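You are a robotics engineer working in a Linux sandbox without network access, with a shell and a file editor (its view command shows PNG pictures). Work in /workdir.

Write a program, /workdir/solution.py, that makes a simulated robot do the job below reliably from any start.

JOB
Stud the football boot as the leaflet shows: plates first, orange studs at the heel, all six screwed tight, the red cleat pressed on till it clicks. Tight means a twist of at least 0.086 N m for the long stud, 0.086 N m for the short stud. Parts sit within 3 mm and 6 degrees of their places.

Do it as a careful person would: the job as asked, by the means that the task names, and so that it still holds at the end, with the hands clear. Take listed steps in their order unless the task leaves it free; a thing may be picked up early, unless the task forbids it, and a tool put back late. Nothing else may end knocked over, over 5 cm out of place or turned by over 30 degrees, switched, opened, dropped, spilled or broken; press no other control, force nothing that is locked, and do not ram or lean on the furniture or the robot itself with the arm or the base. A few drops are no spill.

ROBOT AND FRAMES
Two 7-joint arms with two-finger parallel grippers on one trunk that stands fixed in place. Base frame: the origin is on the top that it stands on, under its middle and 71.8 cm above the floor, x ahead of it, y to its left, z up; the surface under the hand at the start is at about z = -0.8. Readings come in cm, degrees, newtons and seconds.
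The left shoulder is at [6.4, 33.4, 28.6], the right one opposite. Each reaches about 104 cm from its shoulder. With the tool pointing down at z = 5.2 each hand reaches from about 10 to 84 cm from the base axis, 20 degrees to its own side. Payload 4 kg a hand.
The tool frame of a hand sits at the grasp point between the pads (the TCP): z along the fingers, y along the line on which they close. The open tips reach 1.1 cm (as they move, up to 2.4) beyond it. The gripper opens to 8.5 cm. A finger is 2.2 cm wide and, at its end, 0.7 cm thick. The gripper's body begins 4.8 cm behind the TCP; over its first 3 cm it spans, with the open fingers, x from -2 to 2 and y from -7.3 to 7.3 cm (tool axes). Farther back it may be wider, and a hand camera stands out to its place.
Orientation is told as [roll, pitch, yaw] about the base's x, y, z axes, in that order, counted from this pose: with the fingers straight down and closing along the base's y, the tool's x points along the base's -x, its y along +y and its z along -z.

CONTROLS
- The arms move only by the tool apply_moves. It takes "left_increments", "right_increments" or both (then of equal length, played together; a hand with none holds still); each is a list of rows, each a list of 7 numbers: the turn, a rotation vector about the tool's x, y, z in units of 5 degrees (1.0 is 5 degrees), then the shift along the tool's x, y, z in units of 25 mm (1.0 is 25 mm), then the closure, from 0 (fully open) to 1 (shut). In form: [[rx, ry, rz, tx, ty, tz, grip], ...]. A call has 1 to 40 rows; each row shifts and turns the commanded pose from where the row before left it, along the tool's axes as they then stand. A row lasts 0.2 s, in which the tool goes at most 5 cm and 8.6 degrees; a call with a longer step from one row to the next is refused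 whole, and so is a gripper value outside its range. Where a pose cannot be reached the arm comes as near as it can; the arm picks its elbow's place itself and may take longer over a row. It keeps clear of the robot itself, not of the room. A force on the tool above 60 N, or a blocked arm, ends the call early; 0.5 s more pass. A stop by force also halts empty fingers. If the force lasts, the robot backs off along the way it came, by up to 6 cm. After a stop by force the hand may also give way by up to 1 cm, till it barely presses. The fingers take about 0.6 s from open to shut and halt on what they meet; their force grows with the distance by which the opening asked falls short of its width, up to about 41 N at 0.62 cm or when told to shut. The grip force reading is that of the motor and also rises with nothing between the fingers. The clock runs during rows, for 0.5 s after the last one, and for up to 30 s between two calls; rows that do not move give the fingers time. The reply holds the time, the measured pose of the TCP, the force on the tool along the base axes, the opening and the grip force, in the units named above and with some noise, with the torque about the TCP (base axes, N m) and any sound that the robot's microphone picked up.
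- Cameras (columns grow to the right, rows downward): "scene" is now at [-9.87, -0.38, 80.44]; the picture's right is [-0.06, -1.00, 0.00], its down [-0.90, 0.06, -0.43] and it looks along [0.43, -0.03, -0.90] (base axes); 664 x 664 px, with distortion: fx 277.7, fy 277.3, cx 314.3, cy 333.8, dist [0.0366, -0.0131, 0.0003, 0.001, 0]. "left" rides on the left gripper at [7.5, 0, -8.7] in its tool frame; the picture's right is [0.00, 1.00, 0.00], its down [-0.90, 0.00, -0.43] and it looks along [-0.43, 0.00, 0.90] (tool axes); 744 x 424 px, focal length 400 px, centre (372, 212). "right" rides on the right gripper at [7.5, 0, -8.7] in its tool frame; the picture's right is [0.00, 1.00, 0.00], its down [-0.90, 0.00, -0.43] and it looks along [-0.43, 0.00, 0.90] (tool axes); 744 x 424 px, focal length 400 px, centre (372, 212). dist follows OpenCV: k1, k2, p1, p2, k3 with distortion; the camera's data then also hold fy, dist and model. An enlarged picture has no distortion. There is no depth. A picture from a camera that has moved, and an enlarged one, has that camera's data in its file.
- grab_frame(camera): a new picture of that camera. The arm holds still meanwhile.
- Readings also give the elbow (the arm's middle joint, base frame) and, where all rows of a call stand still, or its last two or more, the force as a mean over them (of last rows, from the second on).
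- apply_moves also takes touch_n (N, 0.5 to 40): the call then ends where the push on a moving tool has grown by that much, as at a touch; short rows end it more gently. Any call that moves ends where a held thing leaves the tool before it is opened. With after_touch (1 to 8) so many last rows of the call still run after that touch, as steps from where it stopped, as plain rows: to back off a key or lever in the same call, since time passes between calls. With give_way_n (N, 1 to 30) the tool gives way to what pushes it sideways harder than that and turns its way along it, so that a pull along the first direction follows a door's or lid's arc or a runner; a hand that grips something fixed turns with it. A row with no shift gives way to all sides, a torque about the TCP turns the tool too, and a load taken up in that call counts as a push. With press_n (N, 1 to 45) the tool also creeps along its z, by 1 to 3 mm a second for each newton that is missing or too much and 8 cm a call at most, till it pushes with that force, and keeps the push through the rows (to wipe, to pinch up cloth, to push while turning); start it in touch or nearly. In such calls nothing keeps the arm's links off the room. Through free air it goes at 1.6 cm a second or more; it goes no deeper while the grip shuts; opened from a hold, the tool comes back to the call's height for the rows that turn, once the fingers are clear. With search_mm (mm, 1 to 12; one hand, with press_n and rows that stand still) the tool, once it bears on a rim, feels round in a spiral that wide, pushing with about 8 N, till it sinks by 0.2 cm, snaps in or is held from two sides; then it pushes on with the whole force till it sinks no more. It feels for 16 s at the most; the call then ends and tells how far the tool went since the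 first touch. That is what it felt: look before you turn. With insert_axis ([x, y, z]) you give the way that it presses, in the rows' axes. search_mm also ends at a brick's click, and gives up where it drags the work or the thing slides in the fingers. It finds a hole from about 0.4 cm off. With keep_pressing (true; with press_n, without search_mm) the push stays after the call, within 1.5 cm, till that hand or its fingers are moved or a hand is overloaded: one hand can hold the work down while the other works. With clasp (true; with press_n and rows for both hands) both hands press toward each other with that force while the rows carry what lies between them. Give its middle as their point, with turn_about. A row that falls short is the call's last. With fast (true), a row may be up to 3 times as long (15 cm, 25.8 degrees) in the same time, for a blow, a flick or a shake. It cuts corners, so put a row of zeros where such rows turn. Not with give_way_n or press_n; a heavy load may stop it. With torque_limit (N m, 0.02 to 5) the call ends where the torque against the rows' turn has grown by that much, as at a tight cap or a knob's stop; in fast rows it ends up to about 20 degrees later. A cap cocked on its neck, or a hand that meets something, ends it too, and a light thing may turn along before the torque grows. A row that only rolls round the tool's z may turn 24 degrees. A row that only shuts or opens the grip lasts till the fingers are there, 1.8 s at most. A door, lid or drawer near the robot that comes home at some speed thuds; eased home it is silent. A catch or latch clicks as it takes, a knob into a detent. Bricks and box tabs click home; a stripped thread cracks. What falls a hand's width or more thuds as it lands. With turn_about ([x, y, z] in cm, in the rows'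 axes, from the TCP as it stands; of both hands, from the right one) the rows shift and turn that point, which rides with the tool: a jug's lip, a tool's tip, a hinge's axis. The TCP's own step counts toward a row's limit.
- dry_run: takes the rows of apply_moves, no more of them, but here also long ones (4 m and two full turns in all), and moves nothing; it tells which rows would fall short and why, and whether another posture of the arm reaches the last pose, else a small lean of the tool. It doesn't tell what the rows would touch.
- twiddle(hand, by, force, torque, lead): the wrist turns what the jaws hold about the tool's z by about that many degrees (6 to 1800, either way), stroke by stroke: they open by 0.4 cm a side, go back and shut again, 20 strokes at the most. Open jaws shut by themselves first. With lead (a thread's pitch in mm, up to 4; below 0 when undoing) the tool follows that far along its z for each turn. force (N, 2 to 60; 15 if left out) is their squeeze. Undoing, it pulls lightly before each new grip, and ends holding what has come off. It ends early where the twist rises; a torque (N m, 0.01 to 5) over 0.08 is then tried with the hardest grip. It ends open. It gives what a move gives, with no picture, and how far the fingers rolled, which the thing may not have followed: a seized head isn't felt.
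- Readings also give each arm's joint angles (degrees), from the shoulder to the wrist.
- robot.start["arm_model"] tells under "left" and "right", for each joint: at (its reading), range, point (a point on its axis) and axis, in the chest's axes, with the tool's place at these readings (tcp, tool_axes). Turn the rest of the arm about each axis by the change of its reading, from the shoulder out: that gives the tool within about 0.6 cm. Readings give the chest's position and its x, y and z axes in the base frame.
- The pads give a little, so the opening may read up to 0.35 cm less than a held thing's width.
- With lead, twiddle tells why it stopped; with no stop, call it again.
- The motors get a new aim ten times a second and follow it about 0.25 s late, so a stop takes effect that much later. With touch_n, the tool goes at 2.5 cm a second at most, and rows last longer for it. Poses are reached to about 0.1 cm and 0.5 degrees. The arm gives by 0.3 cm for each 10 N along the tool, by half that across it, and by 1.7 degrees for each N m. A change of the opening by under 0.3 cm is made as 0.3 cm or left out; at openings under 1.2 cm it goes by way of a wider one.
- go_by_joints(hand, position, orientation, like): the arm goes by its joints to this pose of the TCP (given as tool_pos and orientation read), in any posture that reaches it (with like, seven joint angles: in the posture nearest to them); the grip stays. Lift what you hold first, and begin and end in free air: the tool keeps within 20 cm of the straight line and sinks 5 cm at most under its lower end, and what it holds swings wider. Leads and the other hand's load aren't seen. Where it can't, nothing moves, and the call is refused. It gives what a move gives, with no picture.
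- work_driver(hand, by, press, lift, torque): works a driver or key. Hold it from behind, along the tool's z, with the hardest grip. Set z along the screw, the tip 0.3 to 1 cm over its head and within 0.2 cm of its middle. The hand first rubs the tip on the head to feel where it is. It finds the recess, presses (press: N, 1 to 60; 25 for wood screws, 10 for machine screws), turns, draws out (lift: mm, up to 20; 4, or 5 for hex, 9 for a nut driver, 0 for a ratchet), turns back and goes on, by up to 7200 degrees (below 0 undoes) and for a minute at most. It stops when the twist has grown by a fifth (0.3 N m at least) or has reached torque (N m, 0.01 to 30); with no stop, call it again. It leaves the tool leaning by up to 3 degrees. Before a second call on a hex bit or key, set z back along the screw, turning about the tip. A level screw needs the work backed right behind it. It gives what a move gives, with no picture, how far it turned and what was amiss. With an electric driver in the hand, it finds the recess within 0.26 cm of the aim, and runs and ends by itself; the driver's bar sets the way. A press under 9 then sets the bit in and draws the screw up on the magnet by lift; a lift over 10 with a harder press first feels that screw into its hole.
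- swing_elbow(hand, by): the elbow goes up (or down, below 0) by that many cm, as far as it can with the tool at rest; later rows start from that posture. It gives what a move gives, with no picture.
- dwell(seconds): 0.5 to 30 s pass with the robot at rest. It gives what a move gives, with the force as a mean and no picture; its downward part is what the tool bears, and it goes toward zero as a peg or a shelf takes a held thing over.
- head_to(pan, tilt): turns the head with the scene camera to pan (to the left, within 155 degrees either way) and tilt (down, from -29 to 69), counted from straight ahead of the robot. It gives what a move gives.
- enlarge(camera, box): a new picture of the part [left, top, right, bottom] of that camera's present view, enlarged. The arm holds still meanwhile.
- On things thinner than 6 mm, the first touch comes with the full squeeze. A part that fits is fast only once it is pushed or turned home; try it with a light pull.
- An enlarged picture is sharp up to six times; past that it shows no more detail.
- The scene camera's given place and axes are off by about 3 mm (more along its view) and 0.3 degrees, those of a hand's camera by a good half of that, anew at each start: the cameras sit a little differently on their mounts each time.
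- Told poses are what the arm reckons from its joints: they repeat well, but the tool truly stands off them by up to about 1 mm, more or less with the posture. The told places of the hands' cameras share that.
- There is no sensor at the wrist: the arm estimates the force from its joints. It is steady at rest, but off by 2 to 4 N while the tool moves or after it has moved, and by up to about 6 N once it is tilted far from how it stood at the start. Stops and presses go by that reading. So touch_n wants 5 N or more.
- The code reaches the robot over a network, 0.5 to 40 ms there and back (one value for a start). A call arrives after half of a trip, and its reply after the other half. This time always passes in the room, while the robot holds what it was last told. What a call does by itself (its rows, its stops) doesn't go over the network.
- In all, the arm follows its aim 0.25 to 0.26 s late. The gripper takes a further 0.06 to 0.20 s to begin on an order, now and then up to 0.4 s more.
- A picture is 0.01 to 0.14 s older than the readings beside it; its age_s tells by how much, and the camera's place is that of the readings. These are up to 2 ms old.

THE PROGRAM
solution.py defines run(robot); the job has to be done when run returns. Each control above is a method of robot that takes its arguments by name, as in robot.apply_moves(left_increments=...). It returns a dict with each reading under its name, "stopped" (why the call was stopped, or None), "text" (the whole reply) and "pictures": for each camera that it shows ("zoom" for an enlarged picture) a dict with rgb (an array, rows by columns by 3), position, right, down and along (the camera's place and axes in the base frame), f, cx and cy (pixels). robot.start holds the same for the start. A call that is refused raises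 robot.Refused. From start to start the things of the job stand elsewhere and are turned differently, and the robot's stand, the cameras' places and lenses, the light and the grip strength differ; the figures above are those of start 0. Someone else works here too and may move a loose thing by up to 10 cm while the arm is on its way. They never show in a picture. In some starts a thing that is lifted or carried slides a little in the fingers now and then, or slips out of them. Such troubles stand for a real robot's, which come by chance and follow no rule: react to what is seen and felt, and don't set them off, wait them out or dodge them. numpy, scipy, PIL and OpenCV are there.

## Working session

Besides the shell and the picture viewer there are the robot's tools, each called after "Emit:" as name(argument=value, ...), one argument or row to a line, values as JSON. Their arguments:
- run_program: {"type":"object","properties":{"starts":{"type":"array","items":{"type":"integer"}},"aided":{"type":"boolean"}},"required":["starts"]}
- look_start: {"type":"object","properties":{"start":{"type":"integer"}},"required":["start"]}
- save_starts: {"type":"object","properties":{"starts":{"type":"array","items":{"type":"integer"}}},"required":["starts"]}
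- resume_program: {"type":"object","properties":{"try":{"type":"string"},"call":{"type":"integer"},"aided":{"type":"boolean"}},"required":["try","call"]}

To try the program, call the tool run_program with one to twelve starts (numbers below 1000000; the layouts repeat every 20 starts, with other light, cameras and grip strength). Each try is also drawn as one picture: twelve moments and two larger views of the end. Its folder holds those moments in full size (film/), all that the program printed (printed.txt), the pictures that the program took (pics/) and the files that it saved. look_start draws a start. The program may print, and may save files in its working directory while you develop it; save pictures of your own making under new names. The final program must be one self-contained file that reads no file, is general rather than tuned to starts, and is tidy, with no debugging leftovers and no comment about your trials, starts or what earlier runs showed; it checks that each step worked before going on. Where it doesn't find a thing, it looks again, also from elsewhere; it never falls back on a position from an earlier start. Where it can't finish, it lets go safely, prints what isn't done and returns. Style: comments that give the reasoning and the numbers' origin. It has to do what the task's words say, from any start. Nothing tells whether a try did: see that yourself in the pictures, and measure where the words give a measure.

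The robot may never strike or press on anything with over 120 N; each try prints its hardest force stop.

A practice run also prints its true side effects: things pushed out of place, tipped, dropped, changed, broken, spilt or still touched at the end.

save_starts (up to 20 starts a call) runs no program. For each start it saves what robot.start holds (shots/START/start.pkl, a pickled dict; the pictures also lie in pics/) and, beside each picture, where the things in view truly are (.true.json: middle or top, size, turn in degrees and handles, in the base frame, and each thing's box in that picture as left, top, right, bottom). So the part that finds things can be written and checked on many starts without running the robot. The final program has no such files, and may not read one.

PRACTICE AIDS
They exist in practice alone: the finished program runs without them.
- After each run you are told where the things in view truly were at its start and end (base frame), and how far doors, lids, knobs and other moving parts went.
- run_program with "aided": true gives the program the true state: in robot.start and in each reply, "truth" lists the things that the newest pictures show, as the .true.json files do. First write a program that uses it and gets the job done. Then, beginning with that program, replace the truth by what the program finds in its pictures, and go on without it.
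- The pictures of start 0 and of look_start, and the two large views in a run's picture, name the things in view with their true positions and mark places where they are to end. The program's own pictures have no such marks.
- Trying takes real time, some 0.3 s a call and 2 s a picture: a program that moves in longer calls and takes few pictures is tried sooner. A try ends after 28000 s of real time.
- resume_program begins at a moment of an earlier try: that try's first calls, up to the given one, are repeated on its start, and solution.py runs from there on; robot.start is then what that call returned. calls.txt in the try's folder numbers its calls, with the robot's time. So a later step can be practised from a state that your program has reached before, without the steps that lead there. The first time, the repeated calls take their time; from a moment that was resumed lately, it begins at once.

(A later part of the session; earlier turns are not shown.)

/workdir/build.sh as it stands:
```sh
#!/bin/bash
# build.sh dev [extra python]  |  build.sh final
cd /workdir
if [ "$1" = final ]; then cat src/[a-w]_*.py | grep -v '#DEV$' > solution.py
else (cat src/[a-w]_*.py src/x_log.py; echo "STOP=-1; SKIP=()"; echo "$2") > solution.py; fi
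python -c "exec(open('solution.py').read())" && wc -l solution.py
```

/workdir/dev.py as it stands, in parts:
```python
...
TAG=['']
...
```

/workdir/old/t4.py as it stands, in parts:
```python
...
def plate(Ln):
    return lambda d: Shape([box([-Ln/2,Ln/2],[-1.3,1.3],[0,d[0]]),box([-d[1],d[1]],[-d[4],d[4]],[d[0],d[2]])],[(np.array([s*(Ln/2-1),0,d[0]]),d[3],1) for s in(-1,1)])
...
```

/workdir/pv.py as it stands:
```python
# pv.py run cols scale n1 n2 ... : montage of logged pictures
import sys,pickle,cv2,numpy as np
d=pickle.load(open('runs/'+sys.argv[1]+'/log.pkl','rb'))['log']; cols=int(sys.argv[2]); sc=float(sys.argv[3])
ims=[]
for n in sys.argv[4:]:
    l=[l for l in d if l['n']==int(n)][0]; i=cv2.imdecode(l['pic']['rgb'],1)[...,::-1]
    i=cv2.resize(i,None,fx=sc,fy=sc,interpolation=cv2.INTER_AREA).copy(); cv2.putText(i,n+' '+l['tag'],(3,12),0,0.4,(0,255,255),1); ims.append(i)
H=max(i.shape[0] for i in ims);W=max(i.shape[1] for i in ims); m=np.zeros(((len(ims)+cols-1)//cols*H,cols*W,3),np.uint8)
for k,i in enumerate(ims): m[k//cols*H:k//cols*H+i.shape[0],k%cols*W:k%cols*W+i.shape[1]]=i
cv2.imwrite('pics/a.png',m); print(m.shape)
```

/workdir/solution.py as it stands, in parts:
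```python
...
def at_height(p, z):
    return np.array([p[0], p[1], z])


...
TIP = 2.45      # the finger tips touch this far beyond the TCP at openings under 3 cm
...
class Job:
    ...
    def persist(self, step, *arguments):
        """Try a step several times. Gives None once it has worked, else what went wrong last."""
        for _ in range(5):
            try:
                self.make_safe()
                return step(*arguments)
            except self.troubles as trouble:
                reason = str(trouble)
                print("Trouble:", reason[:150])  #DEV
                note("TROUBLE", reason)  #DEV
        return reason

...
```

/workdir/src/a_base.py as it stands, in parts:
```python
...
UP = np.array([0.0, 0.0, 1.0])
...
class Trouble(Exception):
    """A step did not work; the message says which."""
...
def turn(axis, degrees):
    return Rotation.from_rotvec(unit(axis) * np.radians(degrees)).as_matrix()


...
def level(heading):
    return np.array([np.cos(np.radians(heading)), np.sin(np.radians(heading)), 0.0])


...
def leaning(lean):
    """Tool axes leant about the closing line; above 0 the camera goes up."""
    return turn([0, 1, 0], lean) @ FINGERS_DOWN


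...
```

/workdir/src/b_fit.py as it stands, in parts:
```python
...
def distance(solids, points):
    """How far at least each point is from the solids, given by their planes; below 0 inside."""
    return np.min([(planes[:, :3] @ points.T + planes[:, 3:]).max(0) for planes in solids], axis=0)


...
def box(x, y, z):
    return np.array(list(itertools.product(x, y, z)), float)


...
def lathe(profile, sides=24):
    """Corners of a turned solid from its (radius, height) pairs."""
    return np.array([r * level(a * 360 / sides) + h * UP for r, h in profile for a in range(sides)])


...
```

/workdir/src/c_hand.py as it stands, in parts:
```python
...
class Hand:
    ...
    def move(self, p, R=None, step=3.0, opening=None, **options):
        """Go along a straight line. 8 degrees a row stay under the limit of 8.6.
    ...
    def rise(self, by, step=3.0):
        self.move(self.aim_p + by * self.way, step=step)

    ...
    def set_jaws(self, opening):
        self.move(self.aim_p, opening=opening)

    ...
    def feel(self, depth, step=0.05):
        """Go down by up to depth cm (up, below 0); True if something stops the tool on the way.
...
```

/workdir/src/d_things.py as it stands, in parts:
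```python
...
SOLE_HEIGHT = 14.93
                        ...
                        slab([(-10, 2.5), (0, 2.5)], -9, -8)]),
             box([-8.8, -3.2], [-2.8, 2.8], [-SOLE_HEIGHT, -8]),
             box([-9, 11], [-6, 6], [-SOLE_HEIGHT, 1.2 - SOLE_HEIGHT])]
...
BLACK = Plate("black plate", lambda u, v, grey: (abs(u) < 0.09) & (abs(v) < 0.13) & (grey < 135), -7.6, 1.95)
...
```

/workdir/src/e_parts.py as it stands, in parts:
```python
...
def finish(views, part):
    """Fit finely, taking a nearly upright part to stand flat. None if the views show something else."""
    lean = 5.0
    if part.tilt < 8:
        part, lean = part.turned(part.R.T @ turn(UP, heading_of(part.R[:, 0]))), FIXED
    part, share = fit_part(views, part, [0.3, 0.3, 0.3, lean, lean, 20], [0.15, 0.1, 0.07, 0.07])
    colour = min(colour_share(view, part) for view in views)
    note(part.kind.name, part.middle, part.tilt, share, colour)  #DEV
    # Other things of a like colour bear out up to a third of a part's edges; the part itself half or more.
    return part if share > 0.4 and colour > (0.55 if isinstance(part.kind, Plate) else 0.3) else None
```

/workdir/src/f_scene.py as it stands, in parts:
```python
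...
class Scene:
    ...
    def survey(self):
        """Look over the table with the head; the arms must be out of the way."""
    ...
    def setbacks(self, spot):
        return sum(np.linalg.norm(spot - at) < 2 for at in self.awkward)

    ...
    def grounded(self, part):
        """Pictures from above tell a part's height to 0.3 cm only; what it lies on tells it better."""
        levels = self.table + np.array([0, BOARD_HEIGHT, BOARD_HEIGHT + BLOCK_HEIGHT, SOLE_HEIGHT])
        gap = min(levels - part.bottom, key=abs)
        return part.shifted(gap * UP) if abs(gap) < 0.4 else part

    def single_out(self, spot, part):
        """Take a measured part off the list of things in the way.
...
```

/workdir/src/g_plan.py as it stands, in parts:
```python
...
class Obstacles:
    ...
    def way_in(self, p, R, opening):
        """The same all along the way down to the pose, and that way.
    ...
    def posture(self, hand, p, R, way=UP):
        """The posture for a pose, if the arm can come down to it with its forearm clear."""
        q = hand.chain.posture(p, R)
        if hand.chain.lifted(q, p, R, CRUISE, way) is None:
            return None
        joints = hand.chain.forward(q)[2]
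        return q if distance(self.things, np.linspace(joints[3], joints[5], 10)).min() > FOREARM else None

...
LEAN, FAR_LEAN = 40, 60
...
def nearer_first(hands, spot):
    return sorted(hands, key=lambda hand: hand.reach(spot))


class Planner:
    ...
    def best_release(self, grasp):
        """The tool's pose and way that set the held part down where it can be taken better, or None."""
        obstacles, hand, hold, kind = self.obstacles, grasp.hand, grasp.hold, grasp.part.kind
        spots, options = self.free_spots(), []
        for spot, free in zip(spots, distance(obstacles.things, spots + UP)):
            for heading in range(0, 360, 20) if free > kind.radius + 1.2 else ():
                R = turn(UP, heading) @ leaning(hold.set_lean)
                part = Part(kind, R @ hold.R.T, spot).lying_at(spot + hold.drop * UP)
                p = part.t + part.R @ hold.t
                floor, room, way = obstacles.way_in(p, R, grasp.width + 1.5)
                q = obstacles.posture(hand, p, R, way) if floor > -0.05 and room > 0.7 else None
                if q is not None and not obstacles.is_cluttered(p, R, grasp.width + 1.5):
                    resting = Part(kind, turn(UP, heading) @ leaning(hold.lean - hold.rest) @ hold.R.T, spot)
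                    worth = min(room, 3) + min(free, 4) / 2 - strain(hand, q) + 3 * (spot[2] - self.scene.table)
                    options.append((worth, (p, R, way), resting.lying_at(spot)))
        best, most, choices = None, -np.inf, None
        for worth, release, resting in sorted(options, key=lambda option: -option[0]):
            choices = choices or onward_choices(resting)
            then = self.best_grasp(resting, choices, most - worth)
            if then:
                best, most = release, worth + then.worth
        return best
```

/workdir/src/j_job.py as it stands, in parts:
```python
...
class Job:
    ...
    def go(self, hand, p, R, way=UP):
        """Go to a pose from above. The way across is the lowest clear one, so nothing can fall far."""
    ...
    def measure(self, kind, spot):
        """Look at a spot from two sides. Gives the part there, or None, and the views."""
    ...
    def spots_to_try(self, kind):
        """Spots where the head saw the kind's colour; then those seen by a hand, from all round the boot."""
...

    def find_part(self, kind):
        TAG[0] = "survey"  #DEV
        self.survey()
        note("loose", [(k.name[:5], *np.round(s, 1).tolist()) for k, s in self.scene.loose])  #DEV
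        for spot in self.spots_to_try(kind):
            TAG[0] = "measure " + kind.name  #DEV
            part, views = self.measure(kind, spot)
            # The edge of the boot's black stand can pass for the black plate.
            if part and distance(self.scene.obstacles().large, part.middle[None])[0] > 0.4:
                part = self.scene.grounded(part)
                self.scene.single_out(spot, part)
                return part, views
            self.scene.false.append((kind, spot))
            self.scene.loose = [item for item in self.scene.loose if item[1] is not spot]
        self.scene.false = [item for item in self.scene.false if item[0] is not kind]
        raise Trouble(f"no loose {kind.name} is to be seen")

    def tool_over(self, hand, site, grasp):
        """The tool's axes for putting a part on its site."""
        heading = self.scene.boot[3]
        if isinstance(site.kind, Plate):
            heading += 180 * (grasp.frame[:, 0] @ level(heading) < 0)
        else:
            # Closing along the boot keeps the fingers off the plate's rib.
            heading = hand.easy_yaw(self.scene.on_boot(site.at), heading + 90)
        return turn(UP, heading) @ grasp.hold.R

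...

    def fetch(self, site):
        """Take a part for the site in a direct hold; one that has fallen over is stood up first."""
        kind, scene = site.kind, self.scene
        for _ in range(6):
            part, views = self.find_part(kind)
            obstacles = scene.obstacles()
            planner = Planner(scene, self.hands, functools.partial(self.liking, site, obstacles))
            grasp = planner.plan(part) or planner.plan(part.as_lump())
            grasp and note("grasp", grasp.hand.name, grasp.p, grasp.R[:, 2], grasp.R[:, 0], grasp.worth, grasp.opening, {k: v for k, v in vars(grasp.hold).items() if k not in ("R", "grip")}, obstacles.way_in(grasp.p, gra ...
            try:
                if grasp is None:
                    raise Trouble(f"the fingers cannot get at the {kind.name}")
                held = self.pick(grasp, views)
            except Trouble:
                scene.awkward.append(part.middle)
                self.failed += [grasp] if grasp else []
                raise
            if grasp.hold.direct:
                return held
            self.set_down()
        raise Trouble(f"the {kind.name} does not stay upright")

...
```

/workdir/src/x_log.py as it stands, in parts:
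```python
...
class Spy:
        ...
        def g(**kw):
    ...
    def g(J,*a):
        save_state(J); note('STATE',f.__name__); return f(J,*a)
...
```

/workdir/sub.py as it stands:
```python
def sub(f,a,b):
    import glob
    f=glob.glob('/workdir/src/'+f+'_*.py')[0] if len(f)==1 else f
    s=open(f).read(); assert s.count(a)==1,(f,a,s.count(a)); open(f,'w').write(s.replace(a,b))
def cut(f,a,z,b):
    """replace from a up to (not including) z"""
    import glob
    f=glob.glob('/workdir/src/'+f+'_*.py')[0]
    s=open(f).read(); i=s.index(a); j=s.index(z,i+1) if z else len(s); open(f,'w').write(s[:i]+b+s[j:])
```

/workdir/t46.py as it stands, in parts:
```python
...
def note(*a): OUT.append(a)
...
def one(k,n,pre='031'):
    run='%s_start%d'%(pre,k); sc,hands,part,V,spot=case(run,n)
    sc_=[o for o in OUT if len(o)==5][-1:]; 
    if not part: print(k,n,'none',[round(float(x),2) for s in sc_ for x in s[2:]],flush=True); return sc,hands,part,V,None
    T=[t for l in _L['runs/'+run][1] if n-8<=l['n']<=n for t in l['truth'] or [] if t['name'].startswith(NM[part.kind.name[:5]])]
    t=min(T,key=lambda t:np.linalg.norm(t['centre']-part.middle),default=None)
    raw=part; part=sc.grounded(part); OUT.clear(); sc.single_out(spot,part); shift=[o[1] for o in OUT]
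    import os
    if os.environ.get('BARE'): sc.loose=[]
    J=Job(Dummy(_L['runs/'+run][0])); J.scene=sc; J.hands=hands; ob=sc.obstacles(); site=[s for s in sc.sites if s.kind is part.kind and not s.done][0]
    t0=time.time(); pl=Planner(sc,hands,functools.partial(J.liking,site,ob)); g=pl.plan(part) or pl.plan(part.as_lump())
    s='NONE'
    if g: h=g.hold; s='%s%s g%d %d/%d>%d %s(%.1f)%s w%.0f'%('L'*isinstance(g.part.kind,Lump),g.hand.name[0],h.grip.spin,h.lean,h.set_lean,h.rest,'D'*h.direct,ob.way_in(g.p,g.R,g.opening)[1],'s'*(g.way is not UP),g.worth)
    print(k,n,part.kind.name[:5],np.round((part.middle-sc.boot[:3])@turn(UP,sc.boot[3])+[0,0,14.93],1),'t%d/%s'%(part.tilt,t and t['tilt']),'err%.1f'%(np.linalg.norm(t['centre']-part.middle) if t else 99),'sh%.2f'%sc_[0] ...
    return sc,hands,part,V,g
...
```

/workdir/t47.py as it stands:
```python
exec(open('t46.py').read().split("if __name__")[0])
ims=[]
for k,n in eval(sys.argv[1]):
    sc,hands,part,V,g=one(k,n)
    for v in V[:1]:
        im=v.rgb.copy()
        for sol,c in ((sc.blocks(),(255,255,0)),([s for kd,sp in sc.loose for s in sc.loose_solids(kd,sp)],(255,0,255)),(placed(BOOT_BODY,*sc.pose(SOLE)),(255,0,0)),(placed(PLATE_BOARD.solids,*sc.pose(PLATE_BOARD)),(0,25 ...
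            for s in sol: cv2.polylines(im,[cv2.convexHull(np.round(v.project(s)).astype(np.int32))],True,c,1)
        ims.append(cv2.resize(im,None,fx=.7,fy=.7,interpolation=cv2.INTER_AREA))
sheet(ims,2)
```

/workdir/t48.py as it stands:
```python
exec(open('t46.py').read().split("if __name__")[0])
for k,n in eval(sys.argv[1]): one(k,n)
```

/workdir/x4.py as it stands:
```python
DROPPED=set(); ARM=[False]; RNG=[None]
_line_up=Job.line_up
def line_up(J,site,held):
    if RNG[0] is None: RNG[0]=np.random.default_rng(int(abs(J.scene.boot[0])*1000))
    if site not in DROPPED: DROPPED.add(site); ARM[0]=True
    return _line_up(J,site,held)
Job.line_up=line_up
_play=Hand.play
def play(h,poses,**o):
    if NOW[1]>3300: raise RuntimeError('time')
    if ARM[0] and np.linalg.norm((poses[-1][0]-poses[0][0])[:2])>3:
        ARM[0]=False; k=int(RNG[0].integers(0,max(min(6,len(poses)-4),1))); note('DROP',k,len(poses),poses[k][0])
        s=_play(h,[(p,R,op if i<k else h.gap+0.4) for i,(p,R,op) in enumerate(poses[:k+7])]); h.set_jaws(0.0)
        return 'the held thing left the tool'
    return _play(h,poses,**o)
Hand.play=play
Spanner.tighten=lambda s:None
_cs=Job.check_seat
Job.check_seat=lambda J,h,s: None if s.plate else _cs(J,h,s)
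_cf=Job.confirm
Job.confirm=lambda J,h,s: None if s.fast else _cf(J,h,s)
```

```bash
cd /workdir && python t47.py "[(219,98),(219,319),(211,282),(118,98),(118,283),(205,95),(201,362),(219,390)]"
```

```text
219 98 green [-12.    3.3   0.6] t179/None err99.0 sh0.91 bot-0.1 d3.0 [] NONE 1s
219 319 black [-12.7   2.8   1.3] t0/0 err0.3 sh0.73 bot0.9 d3.7 [] NONE 1s
211 282 black [-12.1   3.7   0.6] t178/180 err0.0 sh0.92 bot-0.2 d3.1 [] NONE 0s
118 98 green [-8.5  4.   2.5] t0/0 err0.3 sh0.78 bot1.7 d1.2 [] NONE 0s
118 283 black [-11.2   0.1   1.7] t23/24 err0.1 sh0.77 bot-0.1 d2.2 [] NONE 1s
205 95 none [90.55, 0.6, 0.3]
201 362 none [20.42, 0.27, 0.67]
219 390 none [93.27, 0.29, 0.26]
```

View /workdir/pics/a.png

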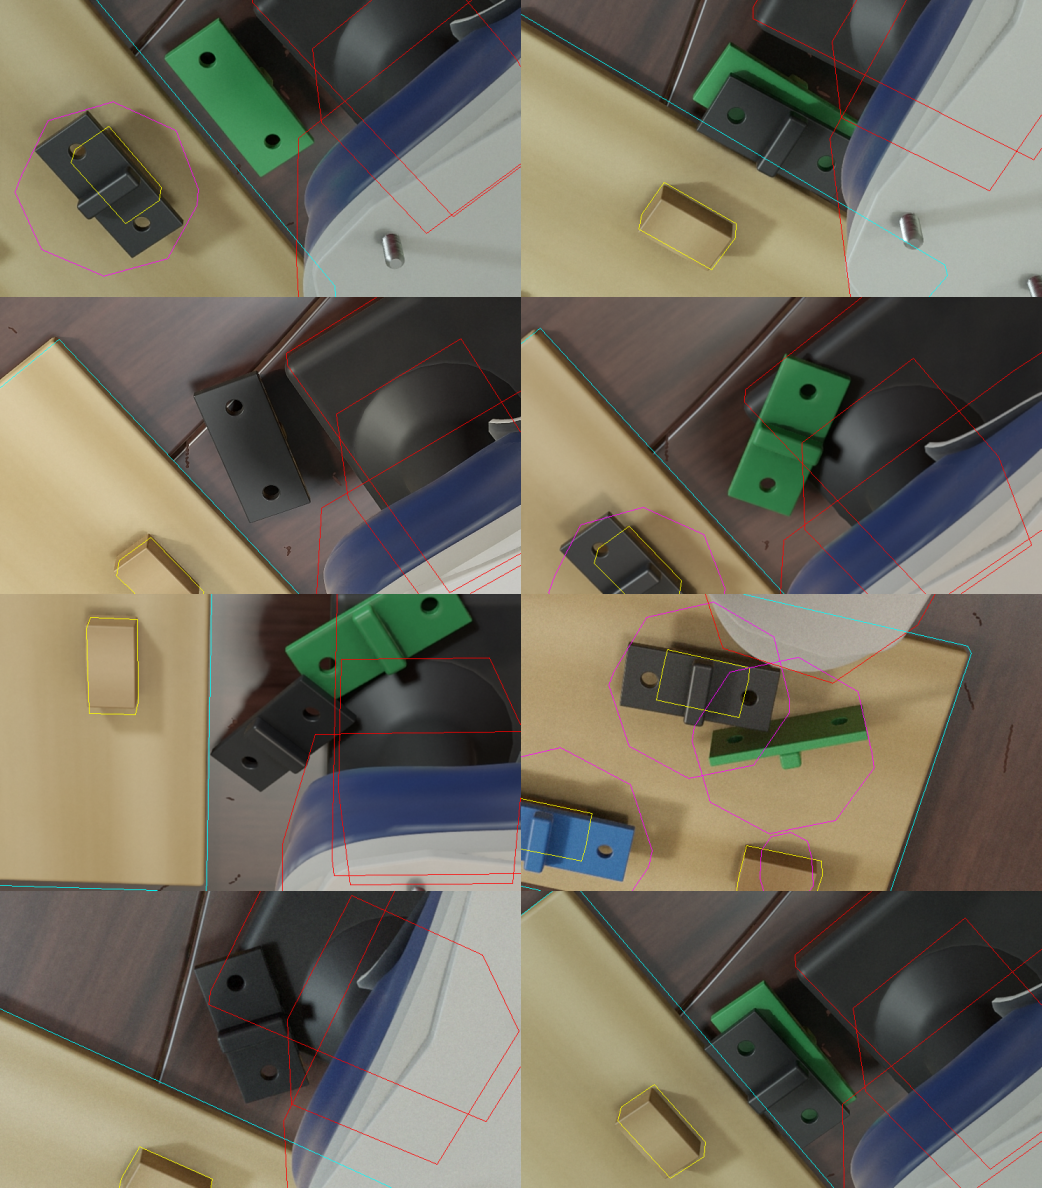

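```bash
cd /workdir && grep -E "black plate \[" runs/031_start201/notes.txt | awk '{gsub(/[][]/," "); if ($5>23&&$5<31&&$6>9&&$6<18) print $1,$5,$6,$7,$8,$9,$10}' | tr '\n' ';'; grep -E "^(35[6-9]|36[0-2]) (enl|grab)" runs/031_start201/trace.txt; python pv.py 031_start201 2 0.7 360 362
```

```text
362 26.92 16.42 -0.95 96.5 0.19 0.38;428 28.38 13.65 4.3 18.05 0.22 0.48;491 27.92 12.92 1.41 175.22 0.35 0.77;562 28.36 13.65 4.22 19.57 0.19 0.5;630 27.93 12.38 0.68 156.16 0.33 0.7;689 28.36 13.5 4.05 23.65 0.19 0.55;752 27.95 12.91 1.61 15.9 0.28 0.76;821 28.11 12.53 1.66 31.72 0.25 0.68;884 27.62 12.68 1.02 21.87 0.21 0.72;358 grab_frame left measure black plate
360 enlarge left measure black plate
362 enlarge left measure black plate
(297, 1042, 3)
```

View /workdir/pics/a.png

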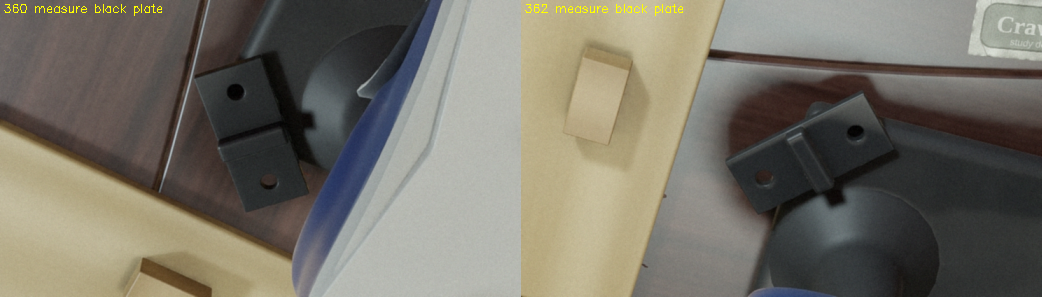

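```bash
cd /workdir && cat > e3.py <<'E'
from sub import *
sub('e','(0.55 if isinstance(part.kind, Plate) else 0.3)','(0.55 if part.kind is BLACK else 0.2)')
sub('d','box([-8.8, -3.2], [-2.8, 2.8], [-SOLE_HEIGHT, -8]),','lathe([(2.9, -SOLE_HEIGHT), (2.9, -8)], 12) + [-6, 0, 0],')
sub('g','''                best, most = release, worth + then.worth
        return best
''','''                best, most = release, worth + then.worth
        return best

    def ways_out(self, part):
        """Level shifts of 7 cm, first those in which the part scrapes least and ends farthest from other things."""
        things, floors = self.obstacles.things, self.obstacles.floors
        edges = np.maximum(part.kind.shape.points @ part.R.T + part.t, [-np.inf, -np.inf, part.bottom + 0.4])

        def freedom(shift):
            gaps = [min(distance(things + floors, edges + s * shift).min(), 0.2) for s in np.linspace(0.2, 1, 5)]
            return 5 * sum(gaps) + distance(things, [part.middle + shift])[0]

        return sorted((7 * level(heading) for heading in range(0, 360, 10)), key=freedom, reverse=True)

    def best_drag(self, part):
        """A hand, its pose and way with the shut fingers on the part, and the shift that draws it out; or None."""
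        obstacles, options = self.obstacles, []
        edges = part.kind.shape.points @ part.R.T + part.t
        for aside in (0, -1.8, 1.8) if isinstance(part.kind, Plate) else (0,):
            spot = part.middle + aside * part.R[:, 1]
            spot[2] = edges[np.linalg.norm((edges - spot)[:, :2], axis=1) < 1.35, 2].max()
            for heading, lean in itertools.product(range(0, 360, 20), range(-LEAN, LEAN + 1, 20)):
                R = turn(UP, heading) @ leaning(lean)
                p = spot - R @ [0.9 * np.sign(lean), 0, TIP]
                floor, room, way = obstacles.way_in(p, R, 0.0)
                if floor > 0.1 and room > 0.3:
                    options.append((min(room, 1.5) + min(floor, 0.5) - abs(aside) / 2 - abs(lean) / 40, p, R, way))
        options.sort(key=lambda option: -option[0])
        for shift, hand, (_, p, R, way) in itertools.product(
                self.ways_out(part)[:6], nearer_first(self.hands, part.t), options[:30]):
            if all(obstacles.room(p + shift * s + way * height, R, 0.0)[1] > 0.3
                   for s, height in ((0.5, 0), (1, 0), (1, 5), (1, 10), (1, 16))) \\
                    and all(obstacles.posture(hand, at, R, way) is not None for at in (p, p + shift)):
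                return hand, p, R, way, shift
        return None
''')
sub('b','(planes[:, :3] @ points.T + planes[:, 3:])','(planes[:, :3] @ np.transpose(points) + planes[:, 3:])')
cut('j','    def find_part','    def tool_over','''    def examine(self, kind, spot):
        """Measure what is at a spot and note it in the scene. Gives the part there, or None, and the views."""
        scene = self.scene
        TAG[0] = "measure " + kind.name  #DEV
        part, views = self.measure(kind, spot)
        # The edge of the boot's black stand can pass for the black plate.
        if part is None or distance(scene.obstacles().large, [part.middle])[0] < 0.4:
            scene.false.append((kind, spot))
            scene.loose = [item for item in scene.loose if item[1] is not spot]
            return None, views
        part = scene.grounded(part)
        scene.single_out(spot, part)
        return part, views

    def find_part(self, kind):
        TAG[0] = "survey"  #DEV
        self.survey()
        note("loose", [(k.name[:5], *np.round(s, 1).tolist()) for k, s in self.scene.loose])  #DEV
        for spot in self.spots_to_try(kind):
            part, views = self.examine(kind, spot)
            if part:
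                return part, views
        self.scene.false = [item for item in self.scene.false if item[0] is not kind]
        raise Trouble(f"no loose {kind.name} is to be seen")

''')
sub('j','''    def fetch(self, site):''','''    def drag(self, hand, p, R, way, shift):
        """Put the shut fingers on a part and draw it along: their rubber holds better than the table."""
        note("drag", hand.name, p, R[:, 2], way, shift)  #DEV
        hand.set_jaws(0.0)
        self.go(hand, p + 1.5 * way, R, way)
        if hand.feel(2.6, step=0.08):
            # The arm gives by 0.2 cm to about 7 N.
            hand.move(hand.aim_p - 0.2 * UP)
            hand.move(hand.aim_p + shift, step=0.25, touch_n=14)
        hand.rise(3, step=1.0)

    def make_room(self, part, planner):
        """First see from near what really lies around a part that cannot be got; next time, draw it away."""
        if not self.scene.setbacks(part.middle):
            for kind, spot in list(self.scene.loose):
                if np.linalg.norm(spot - part.middle) < 3 + 2 * kind.radius:
                    self.examine(kind, spot)
        elif drag := planner.best_drag(part):
            self.drag(*drag)

    def fetch(self, site):''')
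sub('j','''                if grasp is None:
''','''                if grasp is None or scene.setbacks(part.middle) == 3:
                    self.make_room(part, planner)
''')
sub('t46.py',"    if g: h=g.hold;","    if not g: d=pl.best_drag(part); s=d and 'DRAG %s %s z%s %s sh%s'%(d[0].name,np.round(d[1]+d[2][:,2]*TIP-part.middle,1),np.round(d[2][:,2],1),'s'*(d[3] is not UP),np.round(d[4][:2]))\n    if g: h=g.hold;")
E
python e3.py; grep -n "\[None\]" src/*.py | cut -c1-150; python --version;  python t48.py "[(219,98),(219,319),(211,282),(118,98),(118,283),(205,95)]"
```

```text
src/f_scene.py:202:                outside = distance(shape.planes, at_height((spot - t) @ R, top)[None])[0]
src/f_scene.py:231:        self.loose = [(kind, at) for kind, at in self.loose if at is not spot and distance(body, at[None])[0] > 0.6]
Python 3.13.15
219 98 green [-12.    3.3   0.6] t179/None err99.0 sh0.91 bot-0.1 d3.0 [] DRAG left [0.8 0.3 0.2] z[-0.3 -0.1 -0.9]  sh[7. 0.] 1s
219 319 black [-12.7   2.8   1.3] t0/0 err0.3 sh0.73 bot0.9 d3.7 [] DRAG left [0.6 0.5 0.2] z[-0.3 -0.2 -0.9]  sh[-5.  4.] 1s
211 282 black [-12.1   3.7   0.6] t178/180 err0.0 sh0.92 bot-0.2 d3.1 [] DRAG left [0.6 0.5 0.3] z[-0.3 -0.2 -0.9]  sh[ 7. -1.] 0s
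118 98 green [-8.5  4.   2.5] t0/0 err0.3 sh0.78 bot1.7 d1.4 [] l g0 -30/0>0 D(0.3)s w12 0s
118 283 black [-11.2   0.1   1.7] t23/24 err0.1 sh0.77 bot-0.1 d2.2 [] DRAG left [0.3 0.6 0.1] z[-0.3 -0.6 -0.8] s sh[ 7. -1.] 1s
205 95 green [-19.1  -3.1   2.1] t90/90 err0.1 sh0.60 bot0.5 d9.7 [] DRAG right [-1.7 -0.6  1.3] z[ 0.  0. -1.]  sh[-7.  1.] 2s
```

```bash
cd /workdir && python - <<'E'
from sub import *
sub('g','''        for shift, hand, (_, p, R, way) in itertools.product(
                self.ways_out(part)[:6], nearer_first(self.hands, part.t), options[:30]):''','''        for hand, shift, (_, p, R, way) in itertools.product(
                nearer_first(self.hands, part.t), self.ways_out(part)[:6], options[:30]):''')
sub('f','at_height((spot - t) @ R, top)[None])[0]','[at_height((spot - t) @ R, top)])[0]')
sub('f','distance(body, at[None])','distance(body, [at])')
sub('j','''                print("Trouble:", reason[:150])  #DEV
''','''                print("T:", re.sub("the |fingers|plate|out of|is to be seen|where it was", "", reason[:150]), end=";")  #DEV
''')
E
./build.sh dev "$(cat x4.py); STOP=2" && tail -3 solution.py
```

```text
2291 solution.py
Job.check_seat=lambda J,h,s: None if s.plate else _cs(J,h,s)
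_cf=Job.confirm
Job.confirm=lambda J,h,s: None if s.fast else _cf(J,h,s); STOP=2
```

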